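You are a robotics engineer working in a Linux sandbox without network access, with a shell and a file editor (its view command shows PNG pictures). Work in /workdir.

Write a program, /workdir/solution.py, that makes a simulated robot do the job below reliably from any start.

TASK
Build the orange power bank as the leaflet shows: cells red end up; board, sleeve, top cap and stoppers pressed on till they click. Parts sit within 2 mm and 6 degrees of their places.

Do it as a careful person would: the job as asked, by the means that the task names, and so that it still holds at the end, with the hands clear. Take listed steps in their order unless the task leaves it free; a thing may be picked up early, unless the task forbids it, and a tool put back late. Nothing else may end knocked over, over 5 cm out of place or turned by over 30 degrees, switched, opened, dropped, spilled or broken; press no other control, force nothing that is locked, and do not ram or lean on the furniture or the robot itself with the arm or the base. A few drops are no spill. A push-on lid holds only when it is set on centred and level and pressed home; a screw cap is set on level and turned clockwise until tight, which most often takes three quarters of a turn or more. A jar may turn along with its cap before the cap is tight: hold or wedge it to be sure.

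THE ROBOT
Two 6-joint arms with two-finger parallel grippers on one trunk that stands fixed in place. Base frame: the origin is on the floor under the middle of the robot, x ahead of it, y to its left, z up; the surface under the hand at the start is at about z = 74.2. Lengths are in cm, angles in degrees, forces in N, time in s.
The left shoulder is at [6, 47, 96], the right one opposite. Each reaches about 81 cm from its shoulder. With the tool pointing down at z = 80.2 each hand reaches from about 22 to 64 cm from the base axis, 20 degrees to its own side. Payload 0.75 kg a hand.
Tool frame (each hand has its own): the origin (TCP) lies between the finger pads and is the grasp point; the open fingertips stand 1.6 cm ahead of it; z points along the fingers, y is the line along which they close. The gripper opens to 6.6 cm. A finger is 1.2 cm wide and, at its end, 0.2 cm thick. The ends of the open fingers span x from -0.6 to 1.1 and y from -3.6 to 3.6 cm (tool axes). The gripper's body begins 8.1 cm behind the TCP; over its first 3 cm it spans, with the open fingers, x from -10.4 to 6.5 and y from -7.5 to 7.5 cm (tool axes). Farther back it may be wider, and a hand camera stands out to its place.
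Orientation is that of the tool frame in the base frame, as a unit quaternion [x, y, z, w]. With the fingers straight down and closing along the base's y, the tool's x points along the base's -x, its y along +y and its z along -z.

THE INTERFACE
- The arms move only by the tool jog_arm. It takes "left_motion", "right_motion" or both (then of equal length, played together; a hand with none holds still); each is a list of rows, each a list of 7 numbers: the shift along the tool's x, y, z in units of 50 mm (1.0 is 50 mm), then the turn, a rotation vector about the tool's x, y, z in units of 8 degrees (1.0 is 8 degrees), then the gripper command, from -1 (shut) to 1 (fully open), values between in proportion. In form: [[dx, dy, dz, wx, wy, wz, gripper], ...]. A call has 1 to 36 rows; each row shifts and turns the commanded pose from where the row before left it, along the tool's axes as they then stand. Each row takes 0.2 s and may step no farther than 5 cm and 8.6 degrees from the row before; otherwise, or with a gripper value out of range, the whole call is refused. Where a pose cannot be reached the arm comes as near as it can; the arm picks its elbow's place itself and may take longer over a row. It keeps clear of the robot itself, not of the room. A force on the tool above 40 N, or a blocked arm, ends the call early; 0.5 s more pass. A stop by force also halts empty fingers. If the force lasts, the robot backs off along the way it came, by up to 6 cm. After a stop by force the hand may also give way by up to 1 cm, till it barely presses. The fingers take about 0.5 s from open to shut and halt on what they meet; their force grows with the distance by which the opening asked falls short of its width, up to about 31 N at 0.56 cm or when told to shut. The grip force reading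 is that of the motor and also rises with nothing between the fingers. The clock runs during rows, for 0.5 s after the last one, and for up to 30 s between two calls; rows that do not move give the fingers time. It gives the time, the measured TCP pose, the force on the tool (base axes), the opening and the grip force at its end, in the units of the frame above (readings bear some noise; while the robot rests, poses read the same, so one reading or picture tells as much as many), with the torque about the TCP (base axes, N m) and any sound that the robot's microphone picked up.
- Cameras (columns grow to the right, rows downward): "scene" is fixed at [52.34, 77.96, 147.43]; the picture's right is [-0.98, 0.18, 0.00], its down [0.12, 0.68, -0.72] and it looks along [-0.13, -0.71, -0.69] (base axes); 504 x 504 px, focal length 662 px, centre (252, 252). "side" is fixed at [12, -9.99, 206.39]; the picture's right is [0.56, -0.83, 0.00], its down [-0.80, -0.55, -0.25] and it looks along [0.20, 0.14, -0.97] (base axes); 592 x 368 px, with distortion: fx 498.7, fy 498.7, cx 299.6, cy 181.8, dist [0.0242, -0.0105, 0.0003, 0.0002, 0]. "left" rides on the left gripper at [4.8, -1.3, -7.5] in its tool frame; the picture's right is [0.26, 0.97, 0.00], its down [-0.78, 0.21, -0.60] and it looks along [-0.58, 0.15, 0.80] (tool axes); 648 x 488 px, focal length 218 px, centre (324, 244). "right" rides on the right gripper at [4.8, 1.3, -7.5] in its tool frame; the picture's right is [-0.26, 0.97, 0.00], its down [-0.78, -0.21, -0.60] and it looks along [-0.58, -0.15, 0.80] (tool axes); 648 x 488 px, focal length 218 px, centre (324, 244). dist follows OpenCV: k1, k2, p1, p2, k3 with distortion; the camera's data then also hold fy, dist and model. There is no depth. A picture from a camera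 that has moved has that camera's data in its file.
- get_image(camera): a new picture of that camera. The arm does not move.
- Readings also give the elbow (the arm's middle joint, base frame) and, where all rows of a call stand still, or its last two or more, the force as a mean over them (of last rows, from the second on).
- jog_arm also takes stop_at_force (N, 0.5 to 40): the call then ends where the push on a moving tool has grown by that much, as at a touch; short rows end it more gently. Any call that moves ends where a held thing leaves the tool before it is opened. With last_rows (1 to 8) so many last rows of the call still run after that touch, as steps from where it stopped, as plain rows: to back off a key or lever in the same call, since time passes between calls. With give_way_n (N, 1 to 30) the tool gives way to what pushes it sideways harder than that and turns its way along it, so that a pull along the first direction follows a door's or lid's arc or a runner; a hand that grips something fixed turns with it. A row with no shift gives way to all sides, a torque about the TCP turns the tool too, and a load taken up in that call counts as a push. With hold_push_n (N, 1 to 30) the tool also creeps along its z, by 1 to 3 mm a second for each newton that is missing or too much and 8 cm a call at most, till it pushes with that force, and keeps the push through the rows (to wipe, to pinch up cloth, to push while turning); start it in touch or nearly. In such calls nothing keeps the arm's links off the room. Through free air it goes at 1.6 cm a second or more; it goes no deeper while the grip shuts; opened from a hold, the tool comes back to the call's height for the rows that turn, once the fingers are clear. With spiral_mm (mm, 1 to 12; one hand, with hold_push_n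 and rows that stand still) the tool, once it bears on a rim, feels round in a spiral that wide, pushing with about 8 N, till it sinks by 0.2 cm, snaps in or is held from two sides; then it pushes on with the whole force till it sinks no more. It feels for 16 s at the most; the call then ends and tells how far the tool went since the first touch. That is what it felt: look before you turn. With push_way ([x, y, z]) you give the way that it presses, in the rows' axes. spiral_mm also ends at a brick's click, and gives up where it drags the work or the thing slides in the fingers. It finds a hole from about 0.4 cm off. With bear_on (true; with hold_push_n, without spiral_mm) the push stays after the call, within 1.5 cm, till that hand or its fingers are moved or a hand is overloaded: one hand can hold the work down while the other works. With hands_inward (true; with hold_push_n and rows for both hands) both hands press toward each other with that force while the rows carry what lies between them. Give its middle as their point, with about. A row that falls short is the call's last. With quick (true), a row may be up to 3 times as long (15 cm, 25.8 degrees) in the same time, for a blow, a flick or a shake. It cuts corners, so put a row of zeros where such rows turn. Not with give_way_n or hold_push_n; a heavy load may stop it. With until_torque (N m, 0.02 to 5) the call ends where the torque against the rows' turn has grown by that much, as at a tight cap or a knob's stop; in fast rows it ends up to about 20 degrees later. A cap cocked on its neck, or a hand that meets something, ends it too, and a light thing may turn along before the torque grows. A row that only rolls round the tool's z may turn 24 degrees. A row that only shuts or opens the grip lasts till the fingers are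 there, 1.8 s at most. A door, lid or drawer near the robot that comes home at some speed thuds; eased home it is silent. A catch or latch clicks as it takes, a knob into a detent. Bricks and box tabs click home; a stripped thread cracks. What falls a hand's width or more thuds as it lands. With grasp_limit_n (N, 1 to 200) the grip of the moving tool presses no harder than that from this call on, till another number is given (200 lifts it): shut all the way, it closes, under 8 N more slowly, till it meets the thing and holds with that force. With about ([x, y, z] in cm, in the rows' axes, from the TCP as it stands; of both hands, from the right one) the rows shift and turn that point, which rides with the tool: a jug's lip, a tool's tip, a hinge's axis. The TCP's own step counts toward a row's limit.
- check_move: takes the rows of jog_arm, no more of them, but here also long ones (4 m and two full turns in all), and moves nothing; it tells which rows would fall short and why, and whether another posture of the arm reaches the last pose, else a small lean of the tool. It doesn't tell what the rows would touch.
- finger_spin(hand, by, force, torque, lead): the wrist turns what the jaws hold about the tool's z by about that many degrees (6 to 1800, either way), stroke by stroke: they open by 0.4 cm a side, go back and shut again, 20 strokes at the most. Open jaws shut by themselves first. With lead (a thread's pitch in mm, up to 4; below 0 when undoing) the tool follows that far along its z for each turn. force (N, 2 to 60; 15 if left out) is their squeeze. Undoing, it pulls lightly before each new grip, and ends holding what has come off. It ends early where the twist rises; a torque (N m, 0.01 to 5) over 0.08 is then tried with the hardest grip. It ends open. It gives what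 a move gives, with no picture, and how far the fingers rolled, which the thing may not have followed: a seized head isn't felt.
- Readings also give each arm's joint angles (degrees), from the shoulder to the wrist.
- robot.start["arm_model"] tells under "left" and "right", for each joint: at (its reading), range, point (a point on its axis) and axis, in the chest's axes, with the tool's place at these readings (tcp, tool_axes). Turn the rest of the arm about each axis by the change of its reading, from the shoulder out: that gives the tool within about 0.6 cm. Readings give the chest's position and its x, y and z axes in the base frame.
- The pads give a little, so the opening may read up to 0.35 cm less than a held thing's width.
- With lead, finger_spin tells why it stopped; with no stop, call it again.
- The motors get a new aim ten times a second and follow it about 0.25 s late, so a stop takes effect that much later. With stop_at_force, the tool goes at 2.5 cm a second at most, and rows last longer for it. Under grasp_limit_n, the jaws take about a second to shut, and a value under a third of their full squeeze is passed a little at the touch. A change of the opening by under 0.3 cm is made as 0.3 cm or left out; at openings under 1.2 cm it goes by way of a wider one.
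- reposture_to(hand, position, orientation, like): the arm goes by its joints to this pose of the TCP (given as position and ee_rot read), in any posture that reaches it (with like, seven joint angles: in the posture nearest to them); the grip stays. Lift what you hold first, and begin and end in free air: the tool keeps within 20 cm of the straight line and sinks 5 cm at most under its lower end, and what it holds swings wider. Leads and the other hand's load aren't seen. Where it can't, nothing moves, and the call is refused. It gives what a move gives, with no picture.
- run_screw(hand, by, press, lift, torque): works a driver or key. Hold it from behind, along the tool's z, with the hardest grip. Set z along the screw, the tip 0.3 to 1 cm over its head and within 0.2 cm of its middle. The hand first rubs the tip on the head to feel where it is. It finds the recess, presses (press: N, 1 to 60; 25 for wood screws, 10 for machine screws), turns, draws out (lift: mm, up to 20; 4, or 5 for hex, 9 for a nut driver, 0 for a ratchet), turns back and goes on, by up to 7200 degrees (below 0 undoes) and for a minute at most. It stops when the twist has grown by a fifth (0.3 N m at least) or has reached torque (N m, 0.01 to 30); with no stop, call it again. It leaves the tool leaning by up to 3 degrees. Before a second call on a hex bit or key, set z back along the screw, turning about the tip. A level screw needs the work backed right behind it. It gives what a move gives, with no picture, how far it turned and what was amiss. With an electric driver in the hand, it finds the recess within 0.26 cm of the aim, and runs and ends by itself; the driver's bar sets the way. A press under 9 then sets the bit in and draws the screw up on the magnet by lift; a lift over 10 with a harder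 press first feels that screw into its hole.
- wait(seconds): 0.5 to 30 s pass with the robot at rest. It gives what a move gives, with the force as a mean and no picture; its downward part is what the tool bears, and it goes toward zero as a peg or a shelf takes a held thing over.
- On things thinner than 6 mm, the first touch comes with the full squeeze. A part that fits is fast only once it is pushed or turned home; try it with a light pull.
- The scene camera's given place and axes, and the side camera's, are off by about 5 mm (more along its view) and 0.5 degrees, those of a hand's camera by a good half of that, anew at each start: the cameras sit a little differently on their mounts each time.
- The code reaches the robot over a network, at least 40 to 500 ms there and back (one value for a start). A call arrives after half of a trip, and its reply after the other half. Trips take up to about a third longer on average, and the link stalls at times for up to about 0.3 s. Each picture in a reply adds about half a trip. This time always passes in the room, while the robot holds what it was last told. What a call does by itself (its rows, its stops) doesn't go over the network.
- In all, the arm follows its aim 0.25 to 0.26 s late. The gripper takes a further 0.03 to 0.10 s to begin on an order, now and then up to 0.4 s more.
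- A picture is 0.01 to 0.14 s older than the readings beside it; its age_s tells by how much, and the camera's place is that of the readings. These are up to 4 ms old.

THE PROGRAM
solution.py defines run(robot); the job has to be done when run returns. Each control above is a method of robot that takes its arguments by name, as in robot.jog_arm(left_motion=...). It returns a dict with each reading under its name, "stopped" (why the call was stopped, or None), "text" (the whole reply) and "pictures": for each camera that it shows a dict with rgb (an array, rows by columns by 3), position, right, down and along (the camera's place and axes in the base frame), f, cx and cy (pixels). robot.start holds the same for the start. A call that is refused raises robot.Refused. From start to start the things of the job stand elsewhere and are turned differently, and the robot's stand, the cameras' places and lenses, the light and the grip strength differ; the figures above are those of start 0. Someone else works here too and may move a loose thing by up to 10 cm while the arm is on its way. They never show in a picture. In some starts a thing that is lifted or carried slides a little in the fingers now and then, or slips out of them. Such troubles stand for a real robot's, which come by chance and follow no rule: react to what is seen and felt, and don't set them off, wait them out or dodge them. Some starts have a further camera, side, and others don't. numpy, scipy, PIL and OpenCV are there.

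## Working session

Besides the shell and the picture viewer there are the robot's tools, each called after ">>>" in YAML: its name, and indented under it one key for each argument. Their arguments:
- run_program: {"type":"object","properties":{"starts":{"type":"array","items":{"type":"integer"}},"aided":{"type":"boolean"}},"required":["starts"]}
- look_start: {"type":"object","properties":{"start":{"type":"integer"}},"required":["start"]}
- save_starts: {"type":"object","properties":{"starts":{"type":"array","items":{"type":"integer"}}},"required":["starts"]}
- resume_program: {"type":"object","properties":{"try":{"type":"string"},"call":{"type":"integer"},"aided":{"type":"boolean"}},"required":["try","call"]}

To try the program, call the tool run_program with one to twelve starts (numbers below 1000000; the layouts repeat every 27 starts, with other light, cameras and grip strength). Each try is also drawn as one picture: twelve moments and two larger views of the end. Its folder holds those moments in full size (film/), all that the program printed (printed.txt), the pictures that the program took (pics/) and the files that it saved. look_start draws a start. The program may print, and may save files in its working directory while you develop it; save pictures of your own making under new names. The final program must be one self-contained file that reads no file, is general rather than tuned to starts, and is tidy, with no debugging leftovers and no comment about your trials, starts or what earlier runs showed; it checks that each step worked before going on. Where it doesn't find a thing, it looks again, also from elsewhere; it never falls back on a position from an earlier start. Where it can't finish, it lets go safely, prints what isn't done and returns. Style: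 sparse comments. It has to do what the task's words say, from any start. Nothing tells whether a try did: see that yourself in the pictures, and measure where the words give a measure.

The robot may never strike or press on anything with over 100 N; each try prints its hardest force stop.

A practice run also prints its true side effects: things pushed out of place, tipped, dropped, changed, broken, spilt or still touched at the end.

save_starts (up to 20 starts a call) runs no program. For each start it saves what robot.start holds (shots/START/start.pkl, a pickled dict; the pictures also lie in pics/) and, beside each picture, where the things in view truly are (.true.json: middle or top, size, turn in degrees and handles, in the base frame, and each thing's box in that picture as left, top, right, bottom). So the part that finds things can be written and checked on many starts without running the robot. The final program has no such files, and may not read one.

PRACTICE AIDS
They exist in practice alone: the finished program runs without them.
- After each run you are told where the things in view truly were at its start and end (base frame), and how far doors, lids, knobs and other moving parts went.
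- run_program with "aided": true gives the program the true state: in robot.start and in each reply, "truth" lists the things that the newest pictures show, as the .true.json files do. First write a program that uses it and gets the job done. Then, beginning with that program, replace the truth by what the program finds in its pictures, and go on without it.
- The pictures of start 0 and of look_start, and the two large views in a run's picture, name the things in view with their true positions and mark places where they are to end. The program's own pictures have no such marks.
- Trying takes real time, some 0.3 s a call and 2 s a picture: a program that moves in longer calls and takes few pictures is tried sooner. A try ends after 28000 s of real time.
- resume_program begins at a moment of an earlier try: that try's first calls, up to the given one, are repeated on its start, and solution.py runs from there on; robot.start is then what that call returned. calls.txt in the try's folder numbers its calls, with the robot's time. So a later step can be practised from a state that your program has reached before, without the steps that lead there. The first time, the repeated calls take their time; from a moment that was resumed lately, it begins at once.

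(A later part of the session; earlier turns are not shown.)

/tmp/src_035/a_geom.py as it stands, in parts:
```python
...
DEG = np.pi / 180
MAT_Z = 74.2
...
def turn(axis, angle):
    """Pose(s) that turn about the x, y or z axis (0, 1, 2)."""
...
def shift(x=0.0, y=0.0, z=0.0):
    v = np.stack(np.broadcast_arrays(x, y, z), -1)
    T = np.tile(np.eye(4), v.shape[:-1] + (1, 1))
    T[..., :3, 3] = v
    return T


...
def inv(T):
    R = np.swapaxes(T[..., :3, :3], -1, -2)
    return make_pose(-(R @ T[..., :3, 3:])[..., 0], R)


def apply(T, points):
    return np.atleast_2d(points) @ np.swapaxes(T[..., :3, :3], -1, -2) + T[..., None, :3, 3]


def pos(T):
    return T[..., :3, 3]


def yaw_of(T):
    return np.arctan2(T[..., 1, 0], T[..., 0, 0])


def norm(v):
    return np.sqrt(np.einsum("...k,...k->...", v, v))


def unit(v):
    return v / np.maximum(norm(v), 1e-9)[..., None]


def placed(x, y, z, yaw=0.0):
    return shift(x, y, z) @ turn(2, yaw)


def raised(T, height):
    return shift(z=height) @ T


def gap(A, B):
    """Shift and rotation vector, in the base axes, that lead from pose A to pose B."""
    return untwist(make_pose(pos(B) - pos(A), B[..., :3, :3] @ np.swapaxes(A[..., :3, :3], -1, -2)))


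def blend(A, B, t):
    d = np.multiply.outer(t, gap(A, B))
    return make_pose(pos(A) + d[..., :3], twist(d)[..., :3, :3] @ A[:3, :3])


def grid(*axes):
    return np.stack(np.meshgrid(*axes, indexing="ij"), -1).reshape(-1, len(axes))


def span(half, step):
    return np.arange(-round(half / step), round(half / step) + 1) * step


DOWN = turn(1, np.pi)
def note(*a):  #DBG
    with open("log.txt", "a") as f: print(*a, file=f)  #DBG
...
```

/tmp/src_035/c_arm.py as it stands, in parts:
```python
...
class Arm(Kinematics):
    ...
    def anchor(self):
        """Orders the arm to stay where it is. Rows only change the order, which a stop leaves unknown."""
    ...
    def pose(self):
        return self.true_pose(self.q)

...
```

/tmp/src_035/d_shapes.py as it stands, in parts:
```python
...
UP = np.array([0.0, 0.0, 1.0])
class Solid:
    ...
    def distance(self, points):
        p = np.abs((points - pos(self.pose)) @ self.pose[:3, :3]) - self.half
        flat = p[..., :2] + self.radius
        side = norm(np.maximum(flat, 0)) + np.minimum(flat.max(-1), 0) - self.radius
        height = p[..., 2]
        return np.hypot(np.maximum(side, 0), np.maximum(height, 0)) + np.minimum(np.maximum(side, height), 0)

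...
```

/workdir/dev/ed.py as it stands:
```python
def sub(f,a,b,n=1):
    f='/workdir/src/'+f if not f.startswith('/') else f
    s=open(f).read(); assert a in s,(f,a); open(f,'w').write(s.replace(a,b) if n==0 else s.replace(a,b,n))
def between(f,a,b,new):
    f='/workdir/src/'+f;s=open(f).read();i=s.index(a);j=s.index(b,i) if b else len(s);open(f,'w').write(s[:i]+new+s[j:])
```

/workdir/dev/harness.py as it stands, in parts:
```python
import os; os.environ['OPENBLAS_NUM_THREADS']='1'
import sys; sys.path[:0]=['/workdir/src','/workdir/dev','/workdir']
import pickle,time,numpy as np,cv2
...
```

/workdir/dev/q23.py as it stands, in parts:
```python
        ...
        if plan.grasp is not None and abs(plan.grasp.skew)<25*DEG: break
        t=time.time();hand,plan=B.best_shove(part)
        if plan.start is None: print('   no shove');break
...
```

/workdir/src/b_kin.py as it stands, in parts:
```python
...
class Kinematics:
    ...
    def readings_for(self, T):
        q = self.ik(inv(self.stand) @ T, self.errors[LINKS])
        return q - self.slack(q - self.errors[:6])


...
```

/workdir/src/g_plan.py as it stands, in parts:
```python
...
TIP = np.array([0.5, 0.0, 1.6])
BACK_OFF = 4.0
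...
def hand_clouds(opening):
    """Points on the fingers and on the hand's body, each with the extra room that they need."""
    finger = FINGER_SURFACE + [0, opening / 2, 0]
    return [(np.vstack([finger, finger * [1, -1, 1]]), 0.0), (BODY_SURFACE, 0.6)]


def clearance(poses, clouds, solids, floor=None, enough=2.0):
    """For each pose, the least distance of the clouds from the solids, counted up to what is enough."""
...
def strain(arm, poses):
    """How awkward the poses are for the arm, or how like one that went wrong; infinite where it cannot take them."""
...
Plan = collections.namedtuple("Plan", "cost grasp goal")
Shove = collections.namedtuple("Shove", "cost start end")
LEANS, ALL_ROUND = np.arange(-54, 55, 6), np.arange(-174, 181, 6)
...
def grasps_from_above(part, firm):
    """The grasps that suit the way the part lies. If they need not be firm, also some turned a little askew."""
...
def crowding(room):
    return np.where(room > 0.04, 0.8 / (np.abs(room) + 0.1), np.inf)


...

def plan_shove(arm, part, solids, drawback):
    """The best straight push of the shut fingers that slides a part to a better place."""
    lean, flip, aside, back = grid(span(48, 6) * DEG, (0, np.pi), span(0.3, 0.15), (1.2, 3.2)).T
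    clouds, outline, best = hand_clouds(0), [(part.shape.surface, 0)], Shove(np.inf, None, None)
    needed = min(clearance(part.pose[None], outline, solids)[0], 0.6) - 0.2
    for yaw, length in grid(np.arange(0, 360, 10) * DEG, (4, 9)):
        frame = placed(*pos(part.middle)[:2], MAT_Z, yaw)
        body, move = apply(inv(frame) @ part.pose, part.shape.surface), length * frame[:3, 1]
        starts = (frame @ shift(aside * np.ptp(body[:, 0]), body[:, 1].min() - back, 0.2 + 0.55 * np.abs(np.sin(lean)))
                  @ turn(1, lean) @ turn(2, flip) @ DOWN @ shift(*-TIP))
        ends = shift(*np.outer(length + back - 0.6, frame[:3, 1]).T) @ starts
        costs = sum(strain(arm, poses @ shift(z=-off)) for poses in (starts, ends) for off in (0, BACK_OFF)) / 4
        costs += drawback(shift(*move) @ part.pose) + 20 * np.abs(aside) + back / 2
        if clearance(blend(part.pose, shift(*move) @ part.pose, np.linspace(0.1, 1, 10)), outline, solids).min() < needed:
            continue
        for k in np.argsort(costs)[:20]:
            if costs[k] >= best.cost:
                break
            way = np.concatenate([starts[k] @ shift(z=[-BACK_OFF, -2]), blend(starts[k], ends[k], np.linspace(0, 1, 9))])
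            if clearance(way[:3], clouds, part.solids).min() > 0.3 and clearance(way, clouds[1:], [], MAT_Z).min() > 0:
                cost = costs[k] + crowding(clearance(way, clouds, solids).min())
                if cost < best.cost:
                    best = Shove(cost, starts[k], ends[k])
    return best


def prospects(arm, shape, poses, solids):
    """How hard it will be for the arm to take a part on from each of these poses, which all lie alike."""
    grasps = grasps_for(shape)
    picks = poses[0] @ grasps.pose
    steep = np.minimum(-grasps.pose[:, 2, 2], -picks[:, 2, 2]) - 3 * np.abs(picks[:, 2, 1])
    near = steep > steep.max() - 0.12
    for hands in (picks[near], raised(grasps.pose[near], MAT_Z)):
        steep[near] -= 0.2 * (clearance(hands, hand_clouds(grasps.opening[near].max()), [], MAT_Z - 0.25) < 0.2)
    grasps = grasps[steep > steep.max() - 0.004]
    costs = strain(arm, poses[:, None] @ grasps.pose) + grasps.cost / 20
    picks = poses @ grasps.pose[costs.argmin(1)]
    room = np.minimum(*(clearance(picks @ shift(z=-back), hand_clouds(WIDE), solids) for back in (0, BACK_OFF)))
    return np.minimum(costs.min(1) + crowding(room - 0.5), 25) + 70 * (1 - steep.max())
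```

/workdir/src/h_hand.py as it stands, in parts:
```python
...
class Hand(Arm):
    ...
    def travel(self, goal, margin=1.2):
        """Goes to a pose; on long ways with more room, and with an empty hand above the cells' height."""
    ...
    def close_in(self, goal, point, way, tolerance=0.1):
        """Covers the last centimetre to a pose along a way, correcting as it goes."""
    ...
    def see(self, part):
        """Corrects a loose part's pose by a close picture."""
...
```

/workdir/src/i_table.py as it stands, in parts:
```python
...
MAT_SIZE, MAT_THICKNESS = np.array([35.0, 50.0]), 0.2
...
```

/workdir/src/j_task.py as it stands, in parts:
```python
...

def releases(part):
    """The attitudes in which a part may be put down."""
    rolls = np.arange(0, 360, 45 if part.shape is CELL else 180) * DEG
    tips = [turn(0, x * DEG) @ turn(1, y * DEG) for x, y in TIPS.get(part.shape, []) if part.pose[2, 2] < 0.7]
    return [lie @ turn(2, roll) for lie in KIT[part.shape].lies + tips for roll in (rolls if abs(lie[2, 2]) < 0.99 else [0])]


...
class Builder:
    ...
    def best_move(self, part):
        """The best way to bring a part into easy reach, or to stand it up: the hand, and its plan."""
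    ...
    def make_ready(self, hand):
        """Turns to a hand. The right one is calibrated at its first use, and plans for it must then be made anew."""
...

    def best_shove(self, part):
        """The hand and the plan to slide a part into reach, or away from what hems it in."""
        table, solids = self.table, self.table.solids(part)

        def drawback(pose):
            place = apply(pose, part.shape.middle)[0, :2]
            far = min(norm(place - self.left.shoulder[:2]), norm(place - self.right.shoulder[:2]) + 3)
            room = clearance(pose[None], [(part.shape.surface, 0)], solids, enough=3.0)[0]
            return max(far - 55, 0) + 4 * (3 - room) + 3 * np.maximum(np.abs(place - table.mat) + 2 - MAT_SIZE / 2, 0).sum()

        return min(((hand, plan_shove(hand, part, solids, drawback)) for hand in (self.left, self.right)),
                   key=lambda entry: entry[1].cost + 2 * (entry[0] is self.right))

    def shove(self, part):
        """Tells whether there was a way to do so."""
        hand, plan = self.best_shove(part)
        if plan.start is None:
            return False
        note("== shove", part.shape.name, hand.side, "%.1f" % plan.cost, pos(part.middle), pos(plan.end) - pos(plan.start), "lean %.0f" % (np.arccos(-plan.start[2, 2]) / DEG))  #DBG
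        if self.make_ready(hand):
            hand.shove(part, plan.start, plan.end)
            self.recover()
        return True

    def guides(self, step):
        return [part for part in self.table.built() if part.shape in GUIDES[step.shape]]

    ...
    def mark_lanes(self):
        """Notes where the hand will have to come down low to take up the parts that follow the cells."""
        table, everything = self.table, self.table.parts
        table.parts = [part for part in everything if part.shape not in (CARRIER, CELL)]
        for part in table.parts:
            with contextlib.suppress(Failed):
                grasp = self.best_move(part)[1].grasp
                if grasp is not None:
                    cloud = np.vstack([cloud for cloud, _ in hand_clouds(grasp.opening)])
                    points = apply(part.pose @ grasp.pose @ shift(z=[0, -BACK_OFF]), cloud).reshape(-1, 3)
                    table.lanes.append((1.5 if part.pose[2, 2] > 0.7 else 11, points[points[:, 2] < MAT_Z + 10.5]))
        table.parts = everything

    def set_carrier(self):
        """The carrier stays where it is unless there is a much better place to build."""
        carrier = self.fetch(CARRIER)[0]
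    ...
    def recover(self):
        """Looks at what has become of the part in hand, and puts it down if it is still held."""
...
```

```bash
cd /workdir; cat > /tmp/e5.py <<'E'
import sys; sys.path.insert(0,'/workdir/dev')
from ed import *
sub('g_plan.py','"Shove", "cost start end"','"Shove", "cost arm start end goal"')
between('g_plan.py','def plan_shove','def prospects','''def slides(part):
    """Straight pushes on a part: where the finger meets it, with y along its way, how far it goes, and the part's track."""
    spread = np.mean(norm((part.shape.body @ part.pose[:3, :3].T)[:, :2]) ** 2)
    for yaw, aside in grid(np.arange(0, 360, 10) * DEG, span(1.2, 0.3) * np.sqrt(spread)):
        line = placed(*pos(part.middle)[:2], MAT_Z, yaw) @ shift(aside, span(7, 0.1))
        touching = np.min([solid.distance(pos(line) + 0.6 * UP) for solid in part.solids], 0) < 0.3
        frame, track, turned = line[touching.argmax()], [part.pose], 0.0
        for length in np.arange(0.5, 9.1, 0.5) if touching.any() else []:
            finger = frame @ shift(y=length - 0.5)
            x, y, _ = apply(inv(finger) @ track[-1], part.shape.middle)[0]
            angle = -0.5 * x / (spread + x * x + y * y)
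            track.append(finger @ shift(y=0.5) @ turn(2, angle) @ inv(finger) @ track[-1])
            turned += angle
            if abs(turned) > 55 * DEG:
                break
            if length in (2, 3.5, 6, 9):
                yield frame, length, np.array(track[1:])


def plan_shove(arms, part, solids, drawback):
    """The best push of the shut fingers that slides or turns a part so that its drawback is less."""
    lean, flip, back = grid(span(48, 6) * DEG, (0, np.pi), (0.9, 2.9)).T
    hands = shift(z=0.2 + 0.55 * np.abs(np.sin(lean))) @ turn(1, lean) @ turn(2, flip) @ DOWN @ shift(*-TIP)
    clouds, outline, best = hand_clouds(0), [(part.shape.surface, 0)], Shove(np.inf, None, None, None, None)
    needed, now = min(clearance(part.pose[None], outline, solids)[0], 0.4) - 0.2, drawback(part.pose)
    above = clearance(raised(hands, MAT_Z), clouds[1:], [], MAT_Z) > 0
    for (frame, length, track), arm in itertools.product(slides(part), arms):
        starts, ends = (frame @ shift(y=along) @ hands[above] for along in (-back[above], length))
        costs = strain(arm, np.array([starts, ends, starts @ shift(z=-BACK_OFF)])).mean(0) / 2 + back[above] / 2
        if costs.min() > best.cost or costs.min() == np.inf or clearance(track, outline, solids).min() < needed:
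            continue
        then = drawback(track[-1])
        for k in np.argsort(costs)[:16] if then < now - 2 else []:
            if costs[k] + then >= best.cost:
                break
            way = np.concatenate([starts[k] @ shift(z=[-BACK_OFF, -2]), blend(starts[k], ends[k], np.linspace(0, 1, 9))])
            if clearance(way[:3], clouds, part.solids).min() > 0.3:
                cost = costs[k] + then + crowding(clearance(way, clouds, solids).min())
                if cost < best.cost:
                    best = Shove(cost, arm, starts[k], ends[k], track[-1])
    return best


''')
between('h_hand.py','    def shove(','    def release','''    def shove(self, part, plan):
        """Slides a part along the mat with the shut fingers."""
        self.target, self.grip, self.snapped, before = part, 0, False, pos(part.middle)
        self.anchor()
        self.travel(plan.start @ shift(z=-BACK_OFF))
        self.see(part)
        start, end, part.pose = shift(*(pos(part.middle) - before) * [1, 1, 0]) @ np.array([plan.start, plan.end, plan.goal])
        part.moves += 1
        miss = self.close_in(start, TIP, start[:3, 2], 0.15)
        self.line(end, 0.7)
        note("  shoved", miss, gap(end, self.pose)[:3], self.force, pos(part.middle), yaw_of(part.pose) / DEG)  #DBG
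        self.line(shift(*0.7 * unit(pos(start) - pos(end))) @ self.pose @ shift(z=-BACK_OFF))

''')
between('j_task.py','    def best_shove','    def guides','''    def best_shove(self, part):
        """The best way to slide a part into reach, or away from what hems it in."""
        table, solids, hands = self.table, self.table.solids(part), (self.left, self.right)
        grasps = grasps_from_above(part, False)[::3]

        def drawback(pose):
            place = apply(pose, part.shape.middle)[0, :2]
            effort = min(np.min(strain(hand, pose @ grasps.pose) + 2 * grasps.cost, initial=35) for hand in hands)
            far = min(norm(place - self.left.shoulder[:2]), norm(place - self.right.shoulder[:2]) + 3)
            room = clearance(pose[None], [(part.shape.surface, 0)], solids, enough=3.0)[0]
            off_mat = np.maximum(np.abs(place - table.mat) + 1 - MAT_SIZE / 2, 0).sum()
            return effort + max(far - 55, 0) + 3 * (3 - room) + 3 * off_mat

        return plan_shove(hands, part, solids, drawback)

    def shove(self, part):
        """Tells whether there was a way to do so."""
        plan = self.best_shove(part)
        if plan.arm: note("== shove", part.shape.name, plan.arm.side, "%.1f" % plan.cost, pos(part.middle), pos(plan.end) - pos(plan.start), "lean %.0f" % (np.arccos(-plan.start[2, 2]) / DEG))  #DBG
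        if plan.arm and self.make_ready(plan.arm):
            plan.arm.shove(part, plan)
            self.recover()
        return plan.arm is not None

''')
between('j_task.py','''        for part in table.parts:
            with contextlib''','''        table.parts = everything''','''        for part in table.parts:
            for table.give in (0.0, 0.5):
                with contextlib.suppress(Failed):
                    grasp = self.best_move(part)[1].grasp
                    if grasp is not None:
                        cloud = np.vstack([cloud for cloud, _ in hand_clouds(grasp.opening)])
                        points = apply(part.pose @ grasp.pose @ shift(z=[0, -BACK_OFF]), cloud).reshape(-1, 3)
                        table.lanes.append((1.5 if part.pose[2, 2] > 0.7 and not table.give else 11,
                                            points[points[:, 2] < MAT_Z + 10.5]))
                        break
''')
sub('j_task.py','''        table.parts = everything
''','''        table.parts, table.give = everything, 0.0
''')
E
python /tmp/e5.py; cd dev; python - <<'E'
s=open('q23.py').read()
i=s.index("        t=time.time();hand,plan=B.best_shove")
s=s[:i]+'''        t=time.time();plan=B.best_shove(part);hand=plan.arm
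        if plan.start is None: print('   no shove %.1fs'%(time.time()-t));break
        way=pos(plan.end)-pos(plan.start)
        print('   shove',hand.side,'%.1f'%plan.cost,way,'from',apply(plan.start,TIP)[0]-pos(part.middle),'q',hand.readings_for(plan.start)/DEG,'%.1fs'%(time.time()-t),'->',apply(plan.goal,sh.middle)[0,:2],'%.0f'%(gap(part.pose,plan.goal)[5]/DEG))
        part.pose=plan.goal
'''
open('q23.py','w').write(s)
E
python q23.py
```

```text
036_start156 [59.27 -1.25 74.69] [-0.99  0.13  0.  ] 169.42182454776668
   restage left inf False direct inf 0.7s
   shove left 26.8 [-2.22 -1.86  0.  ] from [1.83 1.24 0.12] q [ 37.86  66.59  48.73  27.93  19.49 -34.8 ] 1.5s -> [57.59 -2.17] -17
   restage right 76.2 -20.0 direct inf 0.9s
036_start157 [60.52 -3.2  74.8 ] [ 0. -0.  1.] 160.6636686131327
   restage right 40.9 29.999999999999996 direct inf 0.1s
   shove right 24.1 [-9.12  7.65  0.  ] from [-0.9  -3.56 -0.17] q [ 35.06  67.19  37.46   7.58  52.36 -18.39] 3.0s -> [53.73 -0.61] -53
   restage left 30.1 20.0 direct inf 0.6s
036_start157 [62.35 -2.43 74.83] [-0. -0.  1.] 144.2494637085926
   restage left inf False direct inf 0.1s
   shove right 29.5 [ 3.45 -5.98  0.  ] from [-4.61  1.38 -0.15] q [  43.83   66.01   42.76  -10.22   42.36 -160.42] 2.6s -> [64.15 -4.04] 53
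   restage right 38.1 10.0 direct inf 0.2s
036_start169 [60.41  0.46 74.53] [-1.  0.  0.] 76.68692496516167
   restage left inf False direct inf 17.4s
   shove left 22.8 [-4.44 -5.29  0.  ] from [1.29 1.53 0.23] q [38.68 66.21 46.35  2.05 25.5  -2.88] 0.9s -> [56.56 -4.14] 0
   restage right 45.1 0.0 direct inf 1.6s
036_start163 [37.12 33.2  74.8 ] [ 0. -0.  1.] 149.2069446783134
   restage left inf False direct inf 4.0s
   no shove 8.2s
```

```bash
cd /workdir && ls && wc -l src/*.py && cat build.py && ls runs | tail -20
```

```text
__pycache__
build.py
dev
lg
mont.py
pics
runs
shots
sm
solution.py
src
src_v1
start0
v
   128 src/a_geom.py
   105 src/b_kin.py
   162 src/c_arm.py
   269 src/d_shapes.py
   224 src/e_vision.py
   162 src/f_calib.py
   295 src/g_plan.py
   223 src/h_hand.py
   434 src/i_table.py
   484 src/j_task.py
  2486 total
import re,glob,sys
dbg='dbg' in sys.argv
out=[]
for f in sorted(glob.glob('src/[a-j]_*.py')):
    for l in open(f).read().splitlines():
        if l.endswith('#DEV'): continue
        if l.endswith('#DBG') and not dbg: continue
        out.append(l)
s='\n'.join(out)+'\n'
s=re.sub(r'\n{4,}','\n\n\n',s)
if dbg:
    s="import sys; sys.path.insert(0,'/workdir/dev')\nfrom harness import *\n"+s+'''
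_run=run
def run(robot):
    global PX
    PX=Proxy(robot); t0=time.process_time()
    try: _run(PX)
    except SystemExit as e: print(e)
    finally: print('END calls',PX.n,'t',PX.last.get('t'),'cpu %.0f'%(time.process_time()-t0))
FAILS=[0]
def failing(builder):
    FAILS[0]+=1; note('   at call',PX.n)
    if FAILS[0]>=%d or PX.n>%d: raise SystemExit('too many failures')
PF=eval(%r);RNG=[];FUMBLED=collections.Counter()
def fumble(hand,path):
    if not hand.held: return False
    if not RNG: RNG.append(np.random.default_rng(int(abs(hand.errors).sum()*1e6)))
    name=hand.held.shape.name
    if FUMBLED[id(hand.held)] or RNG[0].random()>=PF.get(name,0): return False
    FUMBLED[id(hand.held)]+=1;k=RNG[0].integers(1,len(path)+1)
    hand.follow(path[:k]);note('~~ FUMBLE',name,pos(hand.pose@hand.hold@shift(*hand.held.shape.middle)),'stack',pos(hand.table.stack) if hand.table.built() else None)
    hand.grip=min(hand.opening+1.0,WIDE)
    if k<len(path): hand.follow(path[k:k+3])
    else: hand.set_grip(hand.grip)
    hand.line(raised(hand.pose,1.5));hand.set_grip(0);FAILS[0]-=1
    return True
def checkpoint(builder, done):
    note('#### done',done,'call',PX.n,'t',PX.last.get('t'));tb=builder.table
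    if done==0: pickle.dump((builder.left.errors,tb.mat,tb.grey,[(s.pose,s.half,s.radius) for s in tb.room],[(s.pose,s.half,s.radius) for s in tb.foams],[(p.shape.name,p.pose) for p in tb.parts]),open('table.pkl','wb'))
'''.replace('%r',repr(sys.argv[4] if len(sys.argv)>4 else '{}')).replace('>=%d','>='+sys.argv[2]).replace('>%d','>'+sys.argv[3])
open('solution.py','w').write(s)
print(len(s.splitlines()),'lines')
035_start146
035_start147
035_start150
035_start151
035_start152
035_start153
035_start154
035_start155
036_start156
036_start157
036_start158
036_start159
036_start160
036_start161
036_start163
036_start164
036_start166
036_start169
036_start170
037_start164
```

```bash
cd /workdir && cat src/j_task.py
```

```text
from i_table import *  #DEV


# ---------------------------------------------------------------- the job

# What each part is lined up with.
GUIDES = {CELL: (CARRIER, CELL), FRAME: (CARRIER, CELL), BOARD: (FRAME,), SLEEVE: (FRAME, BOARD),
          CAP: (SLEEVE,), STOPPER: (CAP, SLEEVE)}
# How the fingertips push on each part: their opening, the height of the face, and their yaws.
PUSHES = {CELL: (0, 6.5, range(0, 360, 45)), FRAME: (2.2, 0.8, (0, 180)), BOARD: (2.2, 0.16, (0, 180)),
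          SLEEVE: (5.9, 8.7, (35, 145, 215, 325)), CAP: (3.0, 1.0, (0, 180)), STOPPER: (0, 1.2, (90, 270))}
FOREARM_ROOM = 5.5
# How far beside its seat a part is tried: along the pads, and across them.
ASIDES = np.array([(0, 0), (0, 0), (0.15, 0), (-0.15, 0), (0, 0.13), (0, -0.13), (0.27, 0), (-0.27, 0)])
# Turns about x and y, in degrees, from which a part that lies the wrong way may be let fall the last bit.
TIPS = {CELL: [(0, 180), (0, 120), (0, 140)], STOPPER: [(0, 70), (0, 110), (20, 0)],
        **dict.fromkeys((FRAME, BOARD, CAP), [(0, 180), (0, 25), (0, 50), (0, 62), (0, 72), (25, 0), (50, 0)])}


def releases(part):
    """The attitudes in which a part may be put down."""
    rolls = np.arange(0, 360, 45 if part.shape is CELL else 180) * DEG
    tips = [turn(0, x * DEG) @ turn(1, y * DEG) for x, y in TIPS.get(part.shape, []) if part.pose[2, 2] < 0.7]
    return [lie @ turn(2, roll) for lie in KIT[part.shape].lies + tips for roll in (rolls if abs(lie[2, 2]) < 0.99 else [0])]


def seats_of(step):
    """The seat, turned in all the ways in which the part looks the same."""
    return step.seat @ turn(2, np.arange(0, 360, 15 if step.shape is CELL else 180) * DEG)


class Builder:
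    def __init__(self, robot):
        self.table = Table()
        self.left, self.right = (Hand(robot, side, self.table) for side in ("left", "right"))
        self.hand = self.right
        self.first_views = []
        self.right_ready = self.sunk = False

    def use(self, hand):
        if hand is not self.hand:
            self.hand.park()
            self.hand = hand
        return hand

    def prepare(self):
        """Calibrates the left arm and finds the parts."""
        table, hand = self.table, self.use(self.left)
        for lift in (0, 4, 8):
            views = hand.survey(lift * DEG)
            self.first_views += views
            try:
                calibrate(hand, self.first_views)
            except Failed:
                continue
            table.parts = []
            table.find_room(views)
            post = table.mat + SHELF_POST - hand.shoulder[:2]
            hand.limits[0, 0] = np.arcsin(FOREARM_ROOM / norm(post)) - np.arctan2(post[1], post[0])
            for shape in (SLEEVE, CELL, CARRIER, CAP):
                table.find(shape, views)
            if len(table.parts) >= 5:
                recalibrate(hand, self.first_views, table.parts)
                table.levelled = True
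                table.update(views)
                return self.check_stoppers()
        raise Failed("the parts were not found")

    def check_stoppers(self):
        """Has a close look at each stopper that is in doubt, and seeks another where one proves false."""
        for _ in range(6):
            for part in [part for part in self.table.loose(STOPPER) if not part.checked][:1]:
                self.table.inspect(part, self.use(self.left).look_round(pos(part.middle), 4.0, 4))
                self.table.find(STOPPER, self.table.views)

    def fetch(self, shape):
        """The loose parts of this shape. Where there are none, it looks for them again."""
        for lift in (6, 9, 12, None):
            if shape is STOPPER:
                self.check_stoppers()
            if self.table.loose(shape):
                return self.table.loose(shape)
            if lift:
                self.table.ruled_out = []
                self.table.update(self.use(self.left).survey(lift * DEG))
        raise Failed(f"no {shape.name} is to be found")

    def plan_install(self, step, part, pose):
        return plan_move(self.left, Part(part.shape, pose), self.table.stack @ seats_of(step), self.table.solids(part),
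                         True, {CELL: (0, 0.6, 1.25), STOPPER: (0, 0.15)}.get(step.shape, (0,)))

    def spots_for(self, hand, part):
        """Poses in which the hand may let the part go for the left one, their costs, and which leave it upright."""
        places, costs = self.table.free_spots(part, [self.left.shoulder] + [hand.shoulder] * (hand is self.right))
        if not len(places):
            raise Failed("there is no room on the mat")
        index, yaw = grid(range(len(places)), range(0, 360, 15)).T
        shape, solids, found = part.shape, self.table.solids(part), []
        for lie in releases(part):
            goals = lying(shape, lie, places[index].T, yaw * DEG)
            fall = inv(goals[0]) @ resting(shape, goals[0])
            cost = costs[index] + prospects(self.left, shape, goals @ fall, solids) + 8 * norm(untwist(fall)[3:])
            cost += crowding(clearance(goals @ fall, [(shape.surface, 0.6)], solids))
            for pose in part.dead_ends:
                cost[norm(gap(pose, goals @ fall) / np.repeat([6, 25 * DEG], 3)) < 1] = np.inf
            found.append((goals, cost, (goals @ fall)[:, 2, 2] > 0.7))
        return [np.concatenate(column) for column in zip(*found)]

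    def best_move(self, part):
        """The best way to bring a part into easy reach, or to stand it up: the hand, and its plan."""
        best = self.left, Plan(np.inf, None, None)
        for hand, extra in ((self.left, 0), (self.right, 4)):
            if best[1].cost > extra + 4:
                goals, costs, _ = self.spots_for(hand, part)
                plan = plan_move(hand, part, goals, self.table.solids(part), False, goal_costs=costs + extra)
                if plan.cost < best[1].cost:
                    best = hand, plan._replace(goal=resting(part.shape, goals[plan.goal]))
        return best

    def plan_restage(self, step, part):
        """The best move after which the part stands, or lies so that it can be stood up or built in."""
        for _ in range(8):
            hand, plan = self.best_move(part)
            if plan.grasp is None or plan.goal[2, 2] > 0.7 or hand is self.right:
                break
            goals, costs, upright = self.spots_for(hand, part)
            useful = upright | (plan.goal[2, 2] < -0.7) & (goals[:, 2, 2] > -0.5)
            onward = plan_move(hand, Part(part.shape, plan.goal), goals[useful], self.table.solids(part), False,
                               goal_costs=costs[useful])
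            if min(onward.cost, self.plan_install(step, part, plan.goal).cost) < np.inf:
                break
            part.dead_ends.append(plan.goal)
        return hand, plan

    def make_ready(self, hand):
        """Turns to a hand. The right one is calibrated at its first use, and plans for it must then be made anew."""
        self.use(hand)
        if hand is self.left or self.right_ready:
            return True
        calibrate(hand, hand.survey(6 * DEG), self.first_views)
        note("   right", hand.cal_info[:2], hand.errors / ERROR_SPREAD)  #DBG
        self.right_ready = True
        return False

    def restage(self, part, hand, plan):
        note("== restage", part.shape.name, hand.side, "%.1f" % plan.cost, pos(part.pose), "->", pos(plan.goal), plan.goal[2, :3], "lean %.0f skew %.0f" % (np.arccos(-(part.pose @ plan.grasp.pose)[2, 2]) / DEG, plan.grasp.skew / DEG))  #DBG
        if self.make_ready(hand):
            part.dead_ends.append(part.pose)
            hand.pick(part, plan.grasp)
            self.put_away(hand)

    def best_shove(self, part):
        """The best way to slide a part into reach, or away from what hems it in."""
        table, solids, hands = self.table, self.table.solids(part), (self.left, self.right)
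        grasps = grasps_from_above(part, False)[::3]

        def drawback(pose):
            place = apply(pose, part.shape.middle)[0, :2]
            effort = min(np.min(strain(hand, pose @ grasps.pose) + 2 * grasps.cost, initial=35) for hand in hands)
            far = min(norm(place - self.left.shoulder[:2]), norm(place - self.right.shoulder[:2]) + 3)
            room = clearance(pose[None], [(part.shape.surface, 0)], solids, enough=3.0)[0]
            off_mat = np.maximum(np.abs(place - table.mat) + 1 - MAT_SIZE / 2, 0).sum()
            return effort + max(far - 55, 0) + 3 * (3 - room) + 3 * off_mat

        return plan_shove(hands, part, solids, drawback)

    def shove(self, part):
        """Tells whether there was a way to do so."""
        plan = self.best_shove(part)
        if plan.arm: note("== shove", part.shape.name, plan.arm.side, "%.1f" % plan.cost, pos(part.middle), pos(plan.end) - pos(plan.start), "lean %.0f" % (np.arccos(-plan.start[2, 2]) / DEG))  #DBG
        if plan.arm and self.make_ready(plan.arm):
            plan.arm.shove(part, plan)
            self.recover()
        return plan.arm is not None

    def guides(self, step):
        return [part for part in self.table.built() if part.shape in GUIDES[step.shape]]

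    def see_stack(self, parts, view):
        """Follows the stack where it has slid to, by some of its parts. Tells whether it was seen."""
        shape, pose, others = merged(parts), self.table.stack, self.table.solids(*parts)
        spread = [0.5, 0.5, 0.015, 0.001, 0.001, 0.1]
        result = fit(shape, pose, [view], spread, others, 0.45)
        if result.support < 0.55:
            shifts = grid(span(0.9, 0.1), span(0.9, 0.1), [0])
            result = max(result, locate(shape, variants(shape, pose, span(9, 3)), shifts, 0.1, [view], spread, others),
                         key=merit)
        show(view, shape, result, others, "stack", pose)  #DBG
        if result.support < 0.42 or result.count < 25:
            return False
        self.table.move_stack(result.pose)
        return True

    def lookout(self, step, over):
        """A pose near the one over the seat from which the stack is seen past the held part."""
        hand, shape = self.left, merged(self.guides(step))
        offsets = grid((0, -2, -4, -6), span(8, 4), (0, 2.0, 5.0)) @ turn(2, yaw_of(over))[:3, :3].T
        poses = shift(*offsets.T) @ over
        room = clearance(poses, hand.clouds(), self.table.solids(hand.held), MAT_Z)
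        costs = strain(hand, poses) / 20 + norm(offsets) / 14 + np.interp(room, [0.2, 1.0], [20, 0])
        others = self.table.solids(hand.held, *self.guides(step))
        for k in np.flatnonzero(costs < costs.min() + 2):
            held = [solid.moved(poses[k] @ hand.hold) for solid in hand.held.shape.solids]
            view = hand.view.moved_to(poses[k])
            points, along = edges_in_sight(shape, self.table.stack, view, others + held)[:2]
            ends = view.project(apply(self.table.stack, np.array([points, points + along])))
            costs[k] -= np.log(np.minimum(norm(ends[1] - ends[0]) / 5, 1).sum() + 10)
        return poses[costs.argmin()]

    def enter(self, step, seat, aside):
        """Lines the held part up over its seat, or that far aside, and starts it in. Tells how far short it stopped."""
        hand = self.left
        hand.travel(self.lookout(step, raised(self.table.stack @ seat, step.above + 1.3) @ inv(hand.hold)))
        seen = hand.see_held()
        found = self.see_stack(self.guides(step), hand.view)
        if not seen and hand.pinching():  # It may just not stand out against the stack.
            hand.travel(raised(hand.pose, 6))
            seen = hand.see_held()
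        if not seen:
            raise Failed(f"the {step.shape.name} is not seen in the fingers")
        if not found:
            raise Failed("the stack is not where it was")
        across = unit(hand.pose[:3, 1] * [1, 1, 0])
        goal, point = shift(*aside @ np.array([np.cross(across, UP), across])) @ self.table.stack @ seat, pos(hand.hold)
        offsets = grid(span(0.5, 0.5), span(0.5, 0.5), [step.above + 1.5])
        poses = shift(*offsets.T) @ goal @ inv(hand.hold)
        room = clearance(poses, hand.clouds(), self.table.solids(hand.held), enough=0.85)
        hand.travel(poses[(room - norm(offsets[:, :2]) / 10).argmax()], margin=0.6)
        for _ in range(3):
            miss = hand.close_in(raised(goal, step.entry + 0.2) @ inv(hand.hold), point, -UP, 0.09)
            if norm(miss[:2]) < 0.12:
                break
        note("  above", miss)  #DBG
        depth = min(step.entry + 0.1, 0.5)
        miss = hand.nudge(point, pos(raised(goal, step.entry - depth)), learn=0)
        note("  enter", miss, hand.force)  #DBG
        return miss[2]

    def lower(self, step, seat):
        """Takes the part down to its seat, or as far as the fingers have room."""
        hand = self.left
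        depths = np.arange(0.15, pos(hand.pose @ hand.hold)[2] - pos(self.table.stack @ seat)[2] + 0.15, 0.15)
        if step.shape is CELL and len(depths):
            room = clearance(raised(hand.pose, -depths), hand_clouds(hand.opening + 0.5), self.table.solids(hand.held))
            depths = depths[np.minimum.accumulate(room) > 0.08]
        if len(depths):
            hand.sink(depths[-1])
        note("  lower", pos(inv(self.table.stack @ seat) @ hand.pose @ hand.hold), hand.force)  #DBG

    def offset(self, step, part):
        """The seat that is turned most like the part, and the part's shift and turn from it."""
        seats = seats_of(step)
        gaps = gap(self.table.stack @ seats, part.pose)
        k = norm(gaps[:, 3:]).argmin()
        return seats[k], gaps[k]

    def is_home(self, step):
        return self.left.snapped if step.clicks else self.sunk

    def is_started(self, step, part, rise=0.0):
        """Whether the part is in its seat, if not yet home."""
        off = self.offset(step, part)[1] - rise * np.eye(6)[2]
        if self.is_home(step):
            return norm(off[:3]) < 1.2
        return (norm(off[:2]) < 0.6 and -0.5 < off[2] < max(step.entry - 0.25, 0.38)
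                and norm(off[3:5]) < 10 * DEG and abs(off[5]) < 10 * DEG)

    def start_in(self, step, seat):
        """Tries the held part on its seat and beside it till it goes in. Tells how much too high the arm reads there."""
        hand, rise = self.left, 0.0

        def draw_out():
            hand.line(raised(hand.pose, MAT_Z + seat[2, 3] + step.entry + 1 - pos(hand.pose @ hand.hold)[2]))

        for tries, aside in enumerate(ASIDES):
            if tries == 1 and step.shape in (CAP, STOPPER):  # They sink in so little that the rim has to be felt.
                rise = np.clip(self.enter(step, seat, np.array([0.5, 0.5])) - 0.52, -0.05, 0.25)
                note("  rise %.2f" % rise)  #DBG
                draw_out()
            if self.enter(step, raised(seat, rise), aside) < 0.39:
                self.lower(step, raised(seat, rise))
                hand.see_held()
                note("  seen", self.offset(step, hand.held)[1] / np.r_[1, 1, 1, DEG, DEG, DEG])  #DBG
                if self.is_started(step, hand.held, rise):
                    return rise
            draw_out()
        raise Failed(f"the {step.shape.name} does not go in")

    def install(self, step, part, plan):
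        hand, seat = self.use(self.left), seats_of(step)[plan.goal]
        note("==", step.name, "%.1f" % plan.cost, pos(part.pose), "lean %.0f" % (np.arccos(-plan.grasp.pose[2, 2]) / DEG), plan.grasp.width, plan.grasp.cost)  #DBG
        self.sunk, level = False, MAT_Z + seat[2, 3]
        hand.pick(part, plan.grasp)
        level += self.start_in(step, seat)
        if step.clicks:
            hand.press(pos(hand.hold), level - 0.3, 28)
        self.sunk = pos(part.pose)[2] < level + 0.2
        hand.release(0.6 if step.shape is CELL else 1.2)
        self.see_placed(step, part)

    def see_placed(self, step, part):
        """Checks that the part is in its seat, once the fingers are off it."""
        views, others, home = [self.left.look()], self.table.solids(part), self.is_home(step)
        socketed = step.shape in (CELL, STOPPER)
        if socketed:
            self.see_stack(self.guides(step), views[0])
        seat, off = self.offset(step, part)
        pose = self.table.stack @ seat
        heights = [0] if home else np.arange(0, max(off[2], 0) + 0.1, 0.1)
        if step.shape is STOPPER and not home:  # One picture cannot tell whether it stands on the cap.
            views, heights = views + self.left.look_round(pos(pose), 5.0, 2), np.arange(0, 0.65, 0.1)
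        tilt = 0.002 if home and step.shape is not CELL else 0.04
        result = locate(step.shape, [pose], grid(span(0.6, 0.1), span(0.6, 0.1), heights), 0.1, views,
                        [0.3, 0.3, 0.02, tilt, tilt, 0.1], others)
        show(views[0], part.shape, result, others, "placed", pose)  #DBG
        seen = result.support > 0.45
        part.pose = result.pose if seen else pose
        if socketed and norm(gap(pose, part.pose)[:2]) < 0.45:
            part.pose = raised(pose, max(pos(part.pose)[2] - pos(pose)[2], 0))
        if not seen and not (home and step.clicks):
            self.sunk = False
            raise Failed(f"the {step.shape.name} is not seen in its seat")

    def push(self, step, part, force, slack):
        """Pushes the part home with the fingertips, and feels whether it stands within the slack of its height."""
        hand, (opening, face, yaws) = self.use(self.left), PUSHES[step.shape]
        poses = placed(*apply(part.pose, face * UP)[0], yaw_of(part.pose) + np.array(yaws) * DEG) @ DOWN @ shift(*-TIP)
        goal = poses[(strain(hand, poses) + norm(gap(hand.pose, poses)[:, 3:]) / 5).argmin()]
        level, hand.target = MAT_Z + step.seat[2, 3] + face, part
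        hand.anchor()
        hand.set_grip(opening)
        hand.travel(raised(goal, 2.2), margin=0.5)
        hand.close_in(raised(goal, 0.6), TIP, -UP)
        hand.sink(hand.place_of(TIP)[2] - level + 0.1)
        hand.press(TIP, level - 0.3, force)
        note("  pushed %.2f" % (hand.place_of(TIP)[2] - level), hand.force, hand.snapped)  #DBG
        self.sunk = abs(hand.place_of(TIP)[2] - level) < slack
        hand.line(raised(hand.pose, 2))
        hand.grip = WIDE
        hand.line(raised(hand.pose, 1.5))
        self.see_placed(step, part)

    def finish(self, step, part):
        """Gets a part that is in its seat home."""
        for force, slack in zip((28, 35) if step.clicks else (16, 28), (0.3, 0.55)):
            if not self.is_home(step):
                self.push(step, part, force, slack)
        if not self.is_home(step):
            return False
        part.seat = self.offset(step, part)[0]
        self.table.move_stack(self.table.stack if step.shape in (CELL, STOPPER) else part.pose @ inv(part.seat))
        self.left.snapped = self.sunk = False
        return True

    def mark_lanes(self):
        """Notes where the hand will have to come down low to take up the parts that follow the cells."""
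        table, everything = self.table, self.table.parts
        table.parts = [part for part in everything if part.shape not in (CARRIER, CELL)]
        for part in table.parts:
            for table.give in (0.0, 0.5):
                with contextlib.suppress(Failed):
                    grasp = self.best_move(part)[1].grasp
                    if grasp is not None:
                        cloud = np.vstack([cloud for cloud, _ in hand_clouds(grasp.opening)])
                        points = apply(part.pose @ grasp.pose @ shift(z=[0, -BACK_OFF]), cloud).reshape(-1, 3)
                        table.lanes.append((1.5 if part.pose[2, 2] > 0.7 and not table.give else 11,
                                            points[points[:, 2] < MAT_Z + 10.5]))
                        break
        table.parts, table.give = everything, 0.0

    def set_carrier(self):
        """The carrier stays where it is unless there is a much better place to build."""
        carrier = self.fetch(CARRIER)[0]
        if not self.table.lanes:
            self.mark_lanes()

        def drawback(pose):
            against_foam = clearance(pose[None], [(SLEEVE.surface, 0)], self.table.foams)[0] < 0.08
            return self.table.site_costs(pos(pose)[None, :2], self.left.shoulder)[0] + 6 * against_foam

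        note("  site", drawback(carrier.pose))  #DBG
        if drawback(carrier.pose) > 4 and carrier.moves < 4:
            hand, plan = self.plan_restage(STEPS[0], carrier)
            if plan.grasp is not None and drawback(plan.goal) < drawback(carrier.pose) - 3:
                self.restage(carrier, hand, plan)
                return False
        carrier.seat = np.eye(4)
        self.table.move_stack(carrier.pose)
        return True

    def advance(self, step):
        """Takes the step one move further. Tells whether it is done."""
        if step.shape is CARRIER:
            return self.set_carrier()
        parts = self.fetch(step.shape)
        started = [part for part in parts if self.is_started(step, part)][:1]
        if started and self.finish(step, *started):
            return True
        plans = [(self.plan_install(step, part, part.pose), part) for part in started or parts]
        for direct, part in sorted(plans, key=lambda entry: entry[0].cost):
            if direct.cost > 8:
                hand, plan = self.plan_restage(step, part)
                if plan.grasp is not None and (direct.grasp is None or
                                               plan.cost + self.plan_install(step, part, plan.goal).cost < direct.cost):
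                    if abs(plan.grasp.skew) < 25 * DEG or part.moves > 3 or not self.shove(part):
                        self.restage(part, hand, plan)
                    return False
            if direct.grasp is not None:
                self.install(step, part, direct)
                return False
        if not started and any(part.moves < 8 and self.shove(part) for part in parts):
            return False
        self.table.give = min(self.table.give + 0.25, 0.5)
        raise Failed(f"the {step.shape.name} cannot be reached")

    def recover(self):
        """Looks at what has become of the part in hand, and puts it down if it is still held."""
        hand, table = self.hand, self.table
        if hand.held and not hand.see_held() and not hand.pinching():
            hand.held.pose, hand.held = resting(hand.held.shape, hand.held.pose), None
        doubted = hand.target if hand.target in table.parts and hand.target.seat is None and not hand.held else None
        place = pos(doubted.middle) if doubted else hand.place_of(TIP)
        with contextlib.suppress(Failed):
            hand.line(raised(hand.pose, 2.5))
        if not hand.held:
            hand.set_grip(WIDE)
        views = hand.look_round(np.r_[place[:2], MAT_Z + 1], 13, 4)
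        if doubted and not hand.snapped:
            table.forget(doubted)
        table.update(views, hand.held)
        if hand.held:
            self.put_away(hand)

    def put_away(self, hand):
        """Puts the held part down where it can best be taken up again, given how it sits in the fingers."""
        part = hand.held
        for drop in (0, 0, 0.4, 0.4, 1.0):
            goals, costs, _ = self.spots_for(hand, part)
            if hand.grasp.skew:
                costs[norm(goals[:, 2, :3] - part.pose[2, :3]) > 0.5] = np.inf
            goals = raised(goals, drop)
            k = best_goal(hand, goals @ inv(hand.hold), hand.opening, costs, self.table.solids(part))[1]
            note("  put", k is not None and (pos(goals[k]), goals[k][2, :3]))  #DBG
            if k is not None and hand.put_down(goals[k]):
                return
        raise Failed(f"the {part.shape.name} cannot be put down")

    def do(self, step):
        trouble, troubled, self.table.give = "it did not go home", False, 0.0
        for _ in range(14):
            try:
                if troubled:
                    self.recover()
                troubled = False
                if self.advance(step):
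                    return
            except Failed as failure:
                trouble, troubled = failure, True
                note("!! ", step.name, failure); failing(self)  #DBG
        raise Failed(trouble)

    def clear_away(self):
        for action in ([self.put_away] if self.hand.held else []) + [Hand.park]:
            try:
                action(self.hand)
            except Failed as failure:
                print(f"While clearing the hand: {failure}.")


def run(robot):
    builder, done = Builder(robot), 0
    try:
        builder.prepare()
        checkpoint(builder, 0)  #DBG
        for step in STEPS:
            builder.do(step)
            done += 1
            checkpoint(builder, done)  #DBG
        print("The power bank is built.")
    except (Failed, robot.Refused) as failure:
        print(f"Stopped: {failure}. Not done: {', '.join(step.name for step in STEPS[done:])}.")
    builder.clear_away()
def checkpoint(builder, done): pass  #DBG
def failing(builder): pass  #DBG
```

```bash
cd /workdir && cp -r src /tmp/src_037 && python build.py dbg 8 1500
```

```text
2507 lines
```

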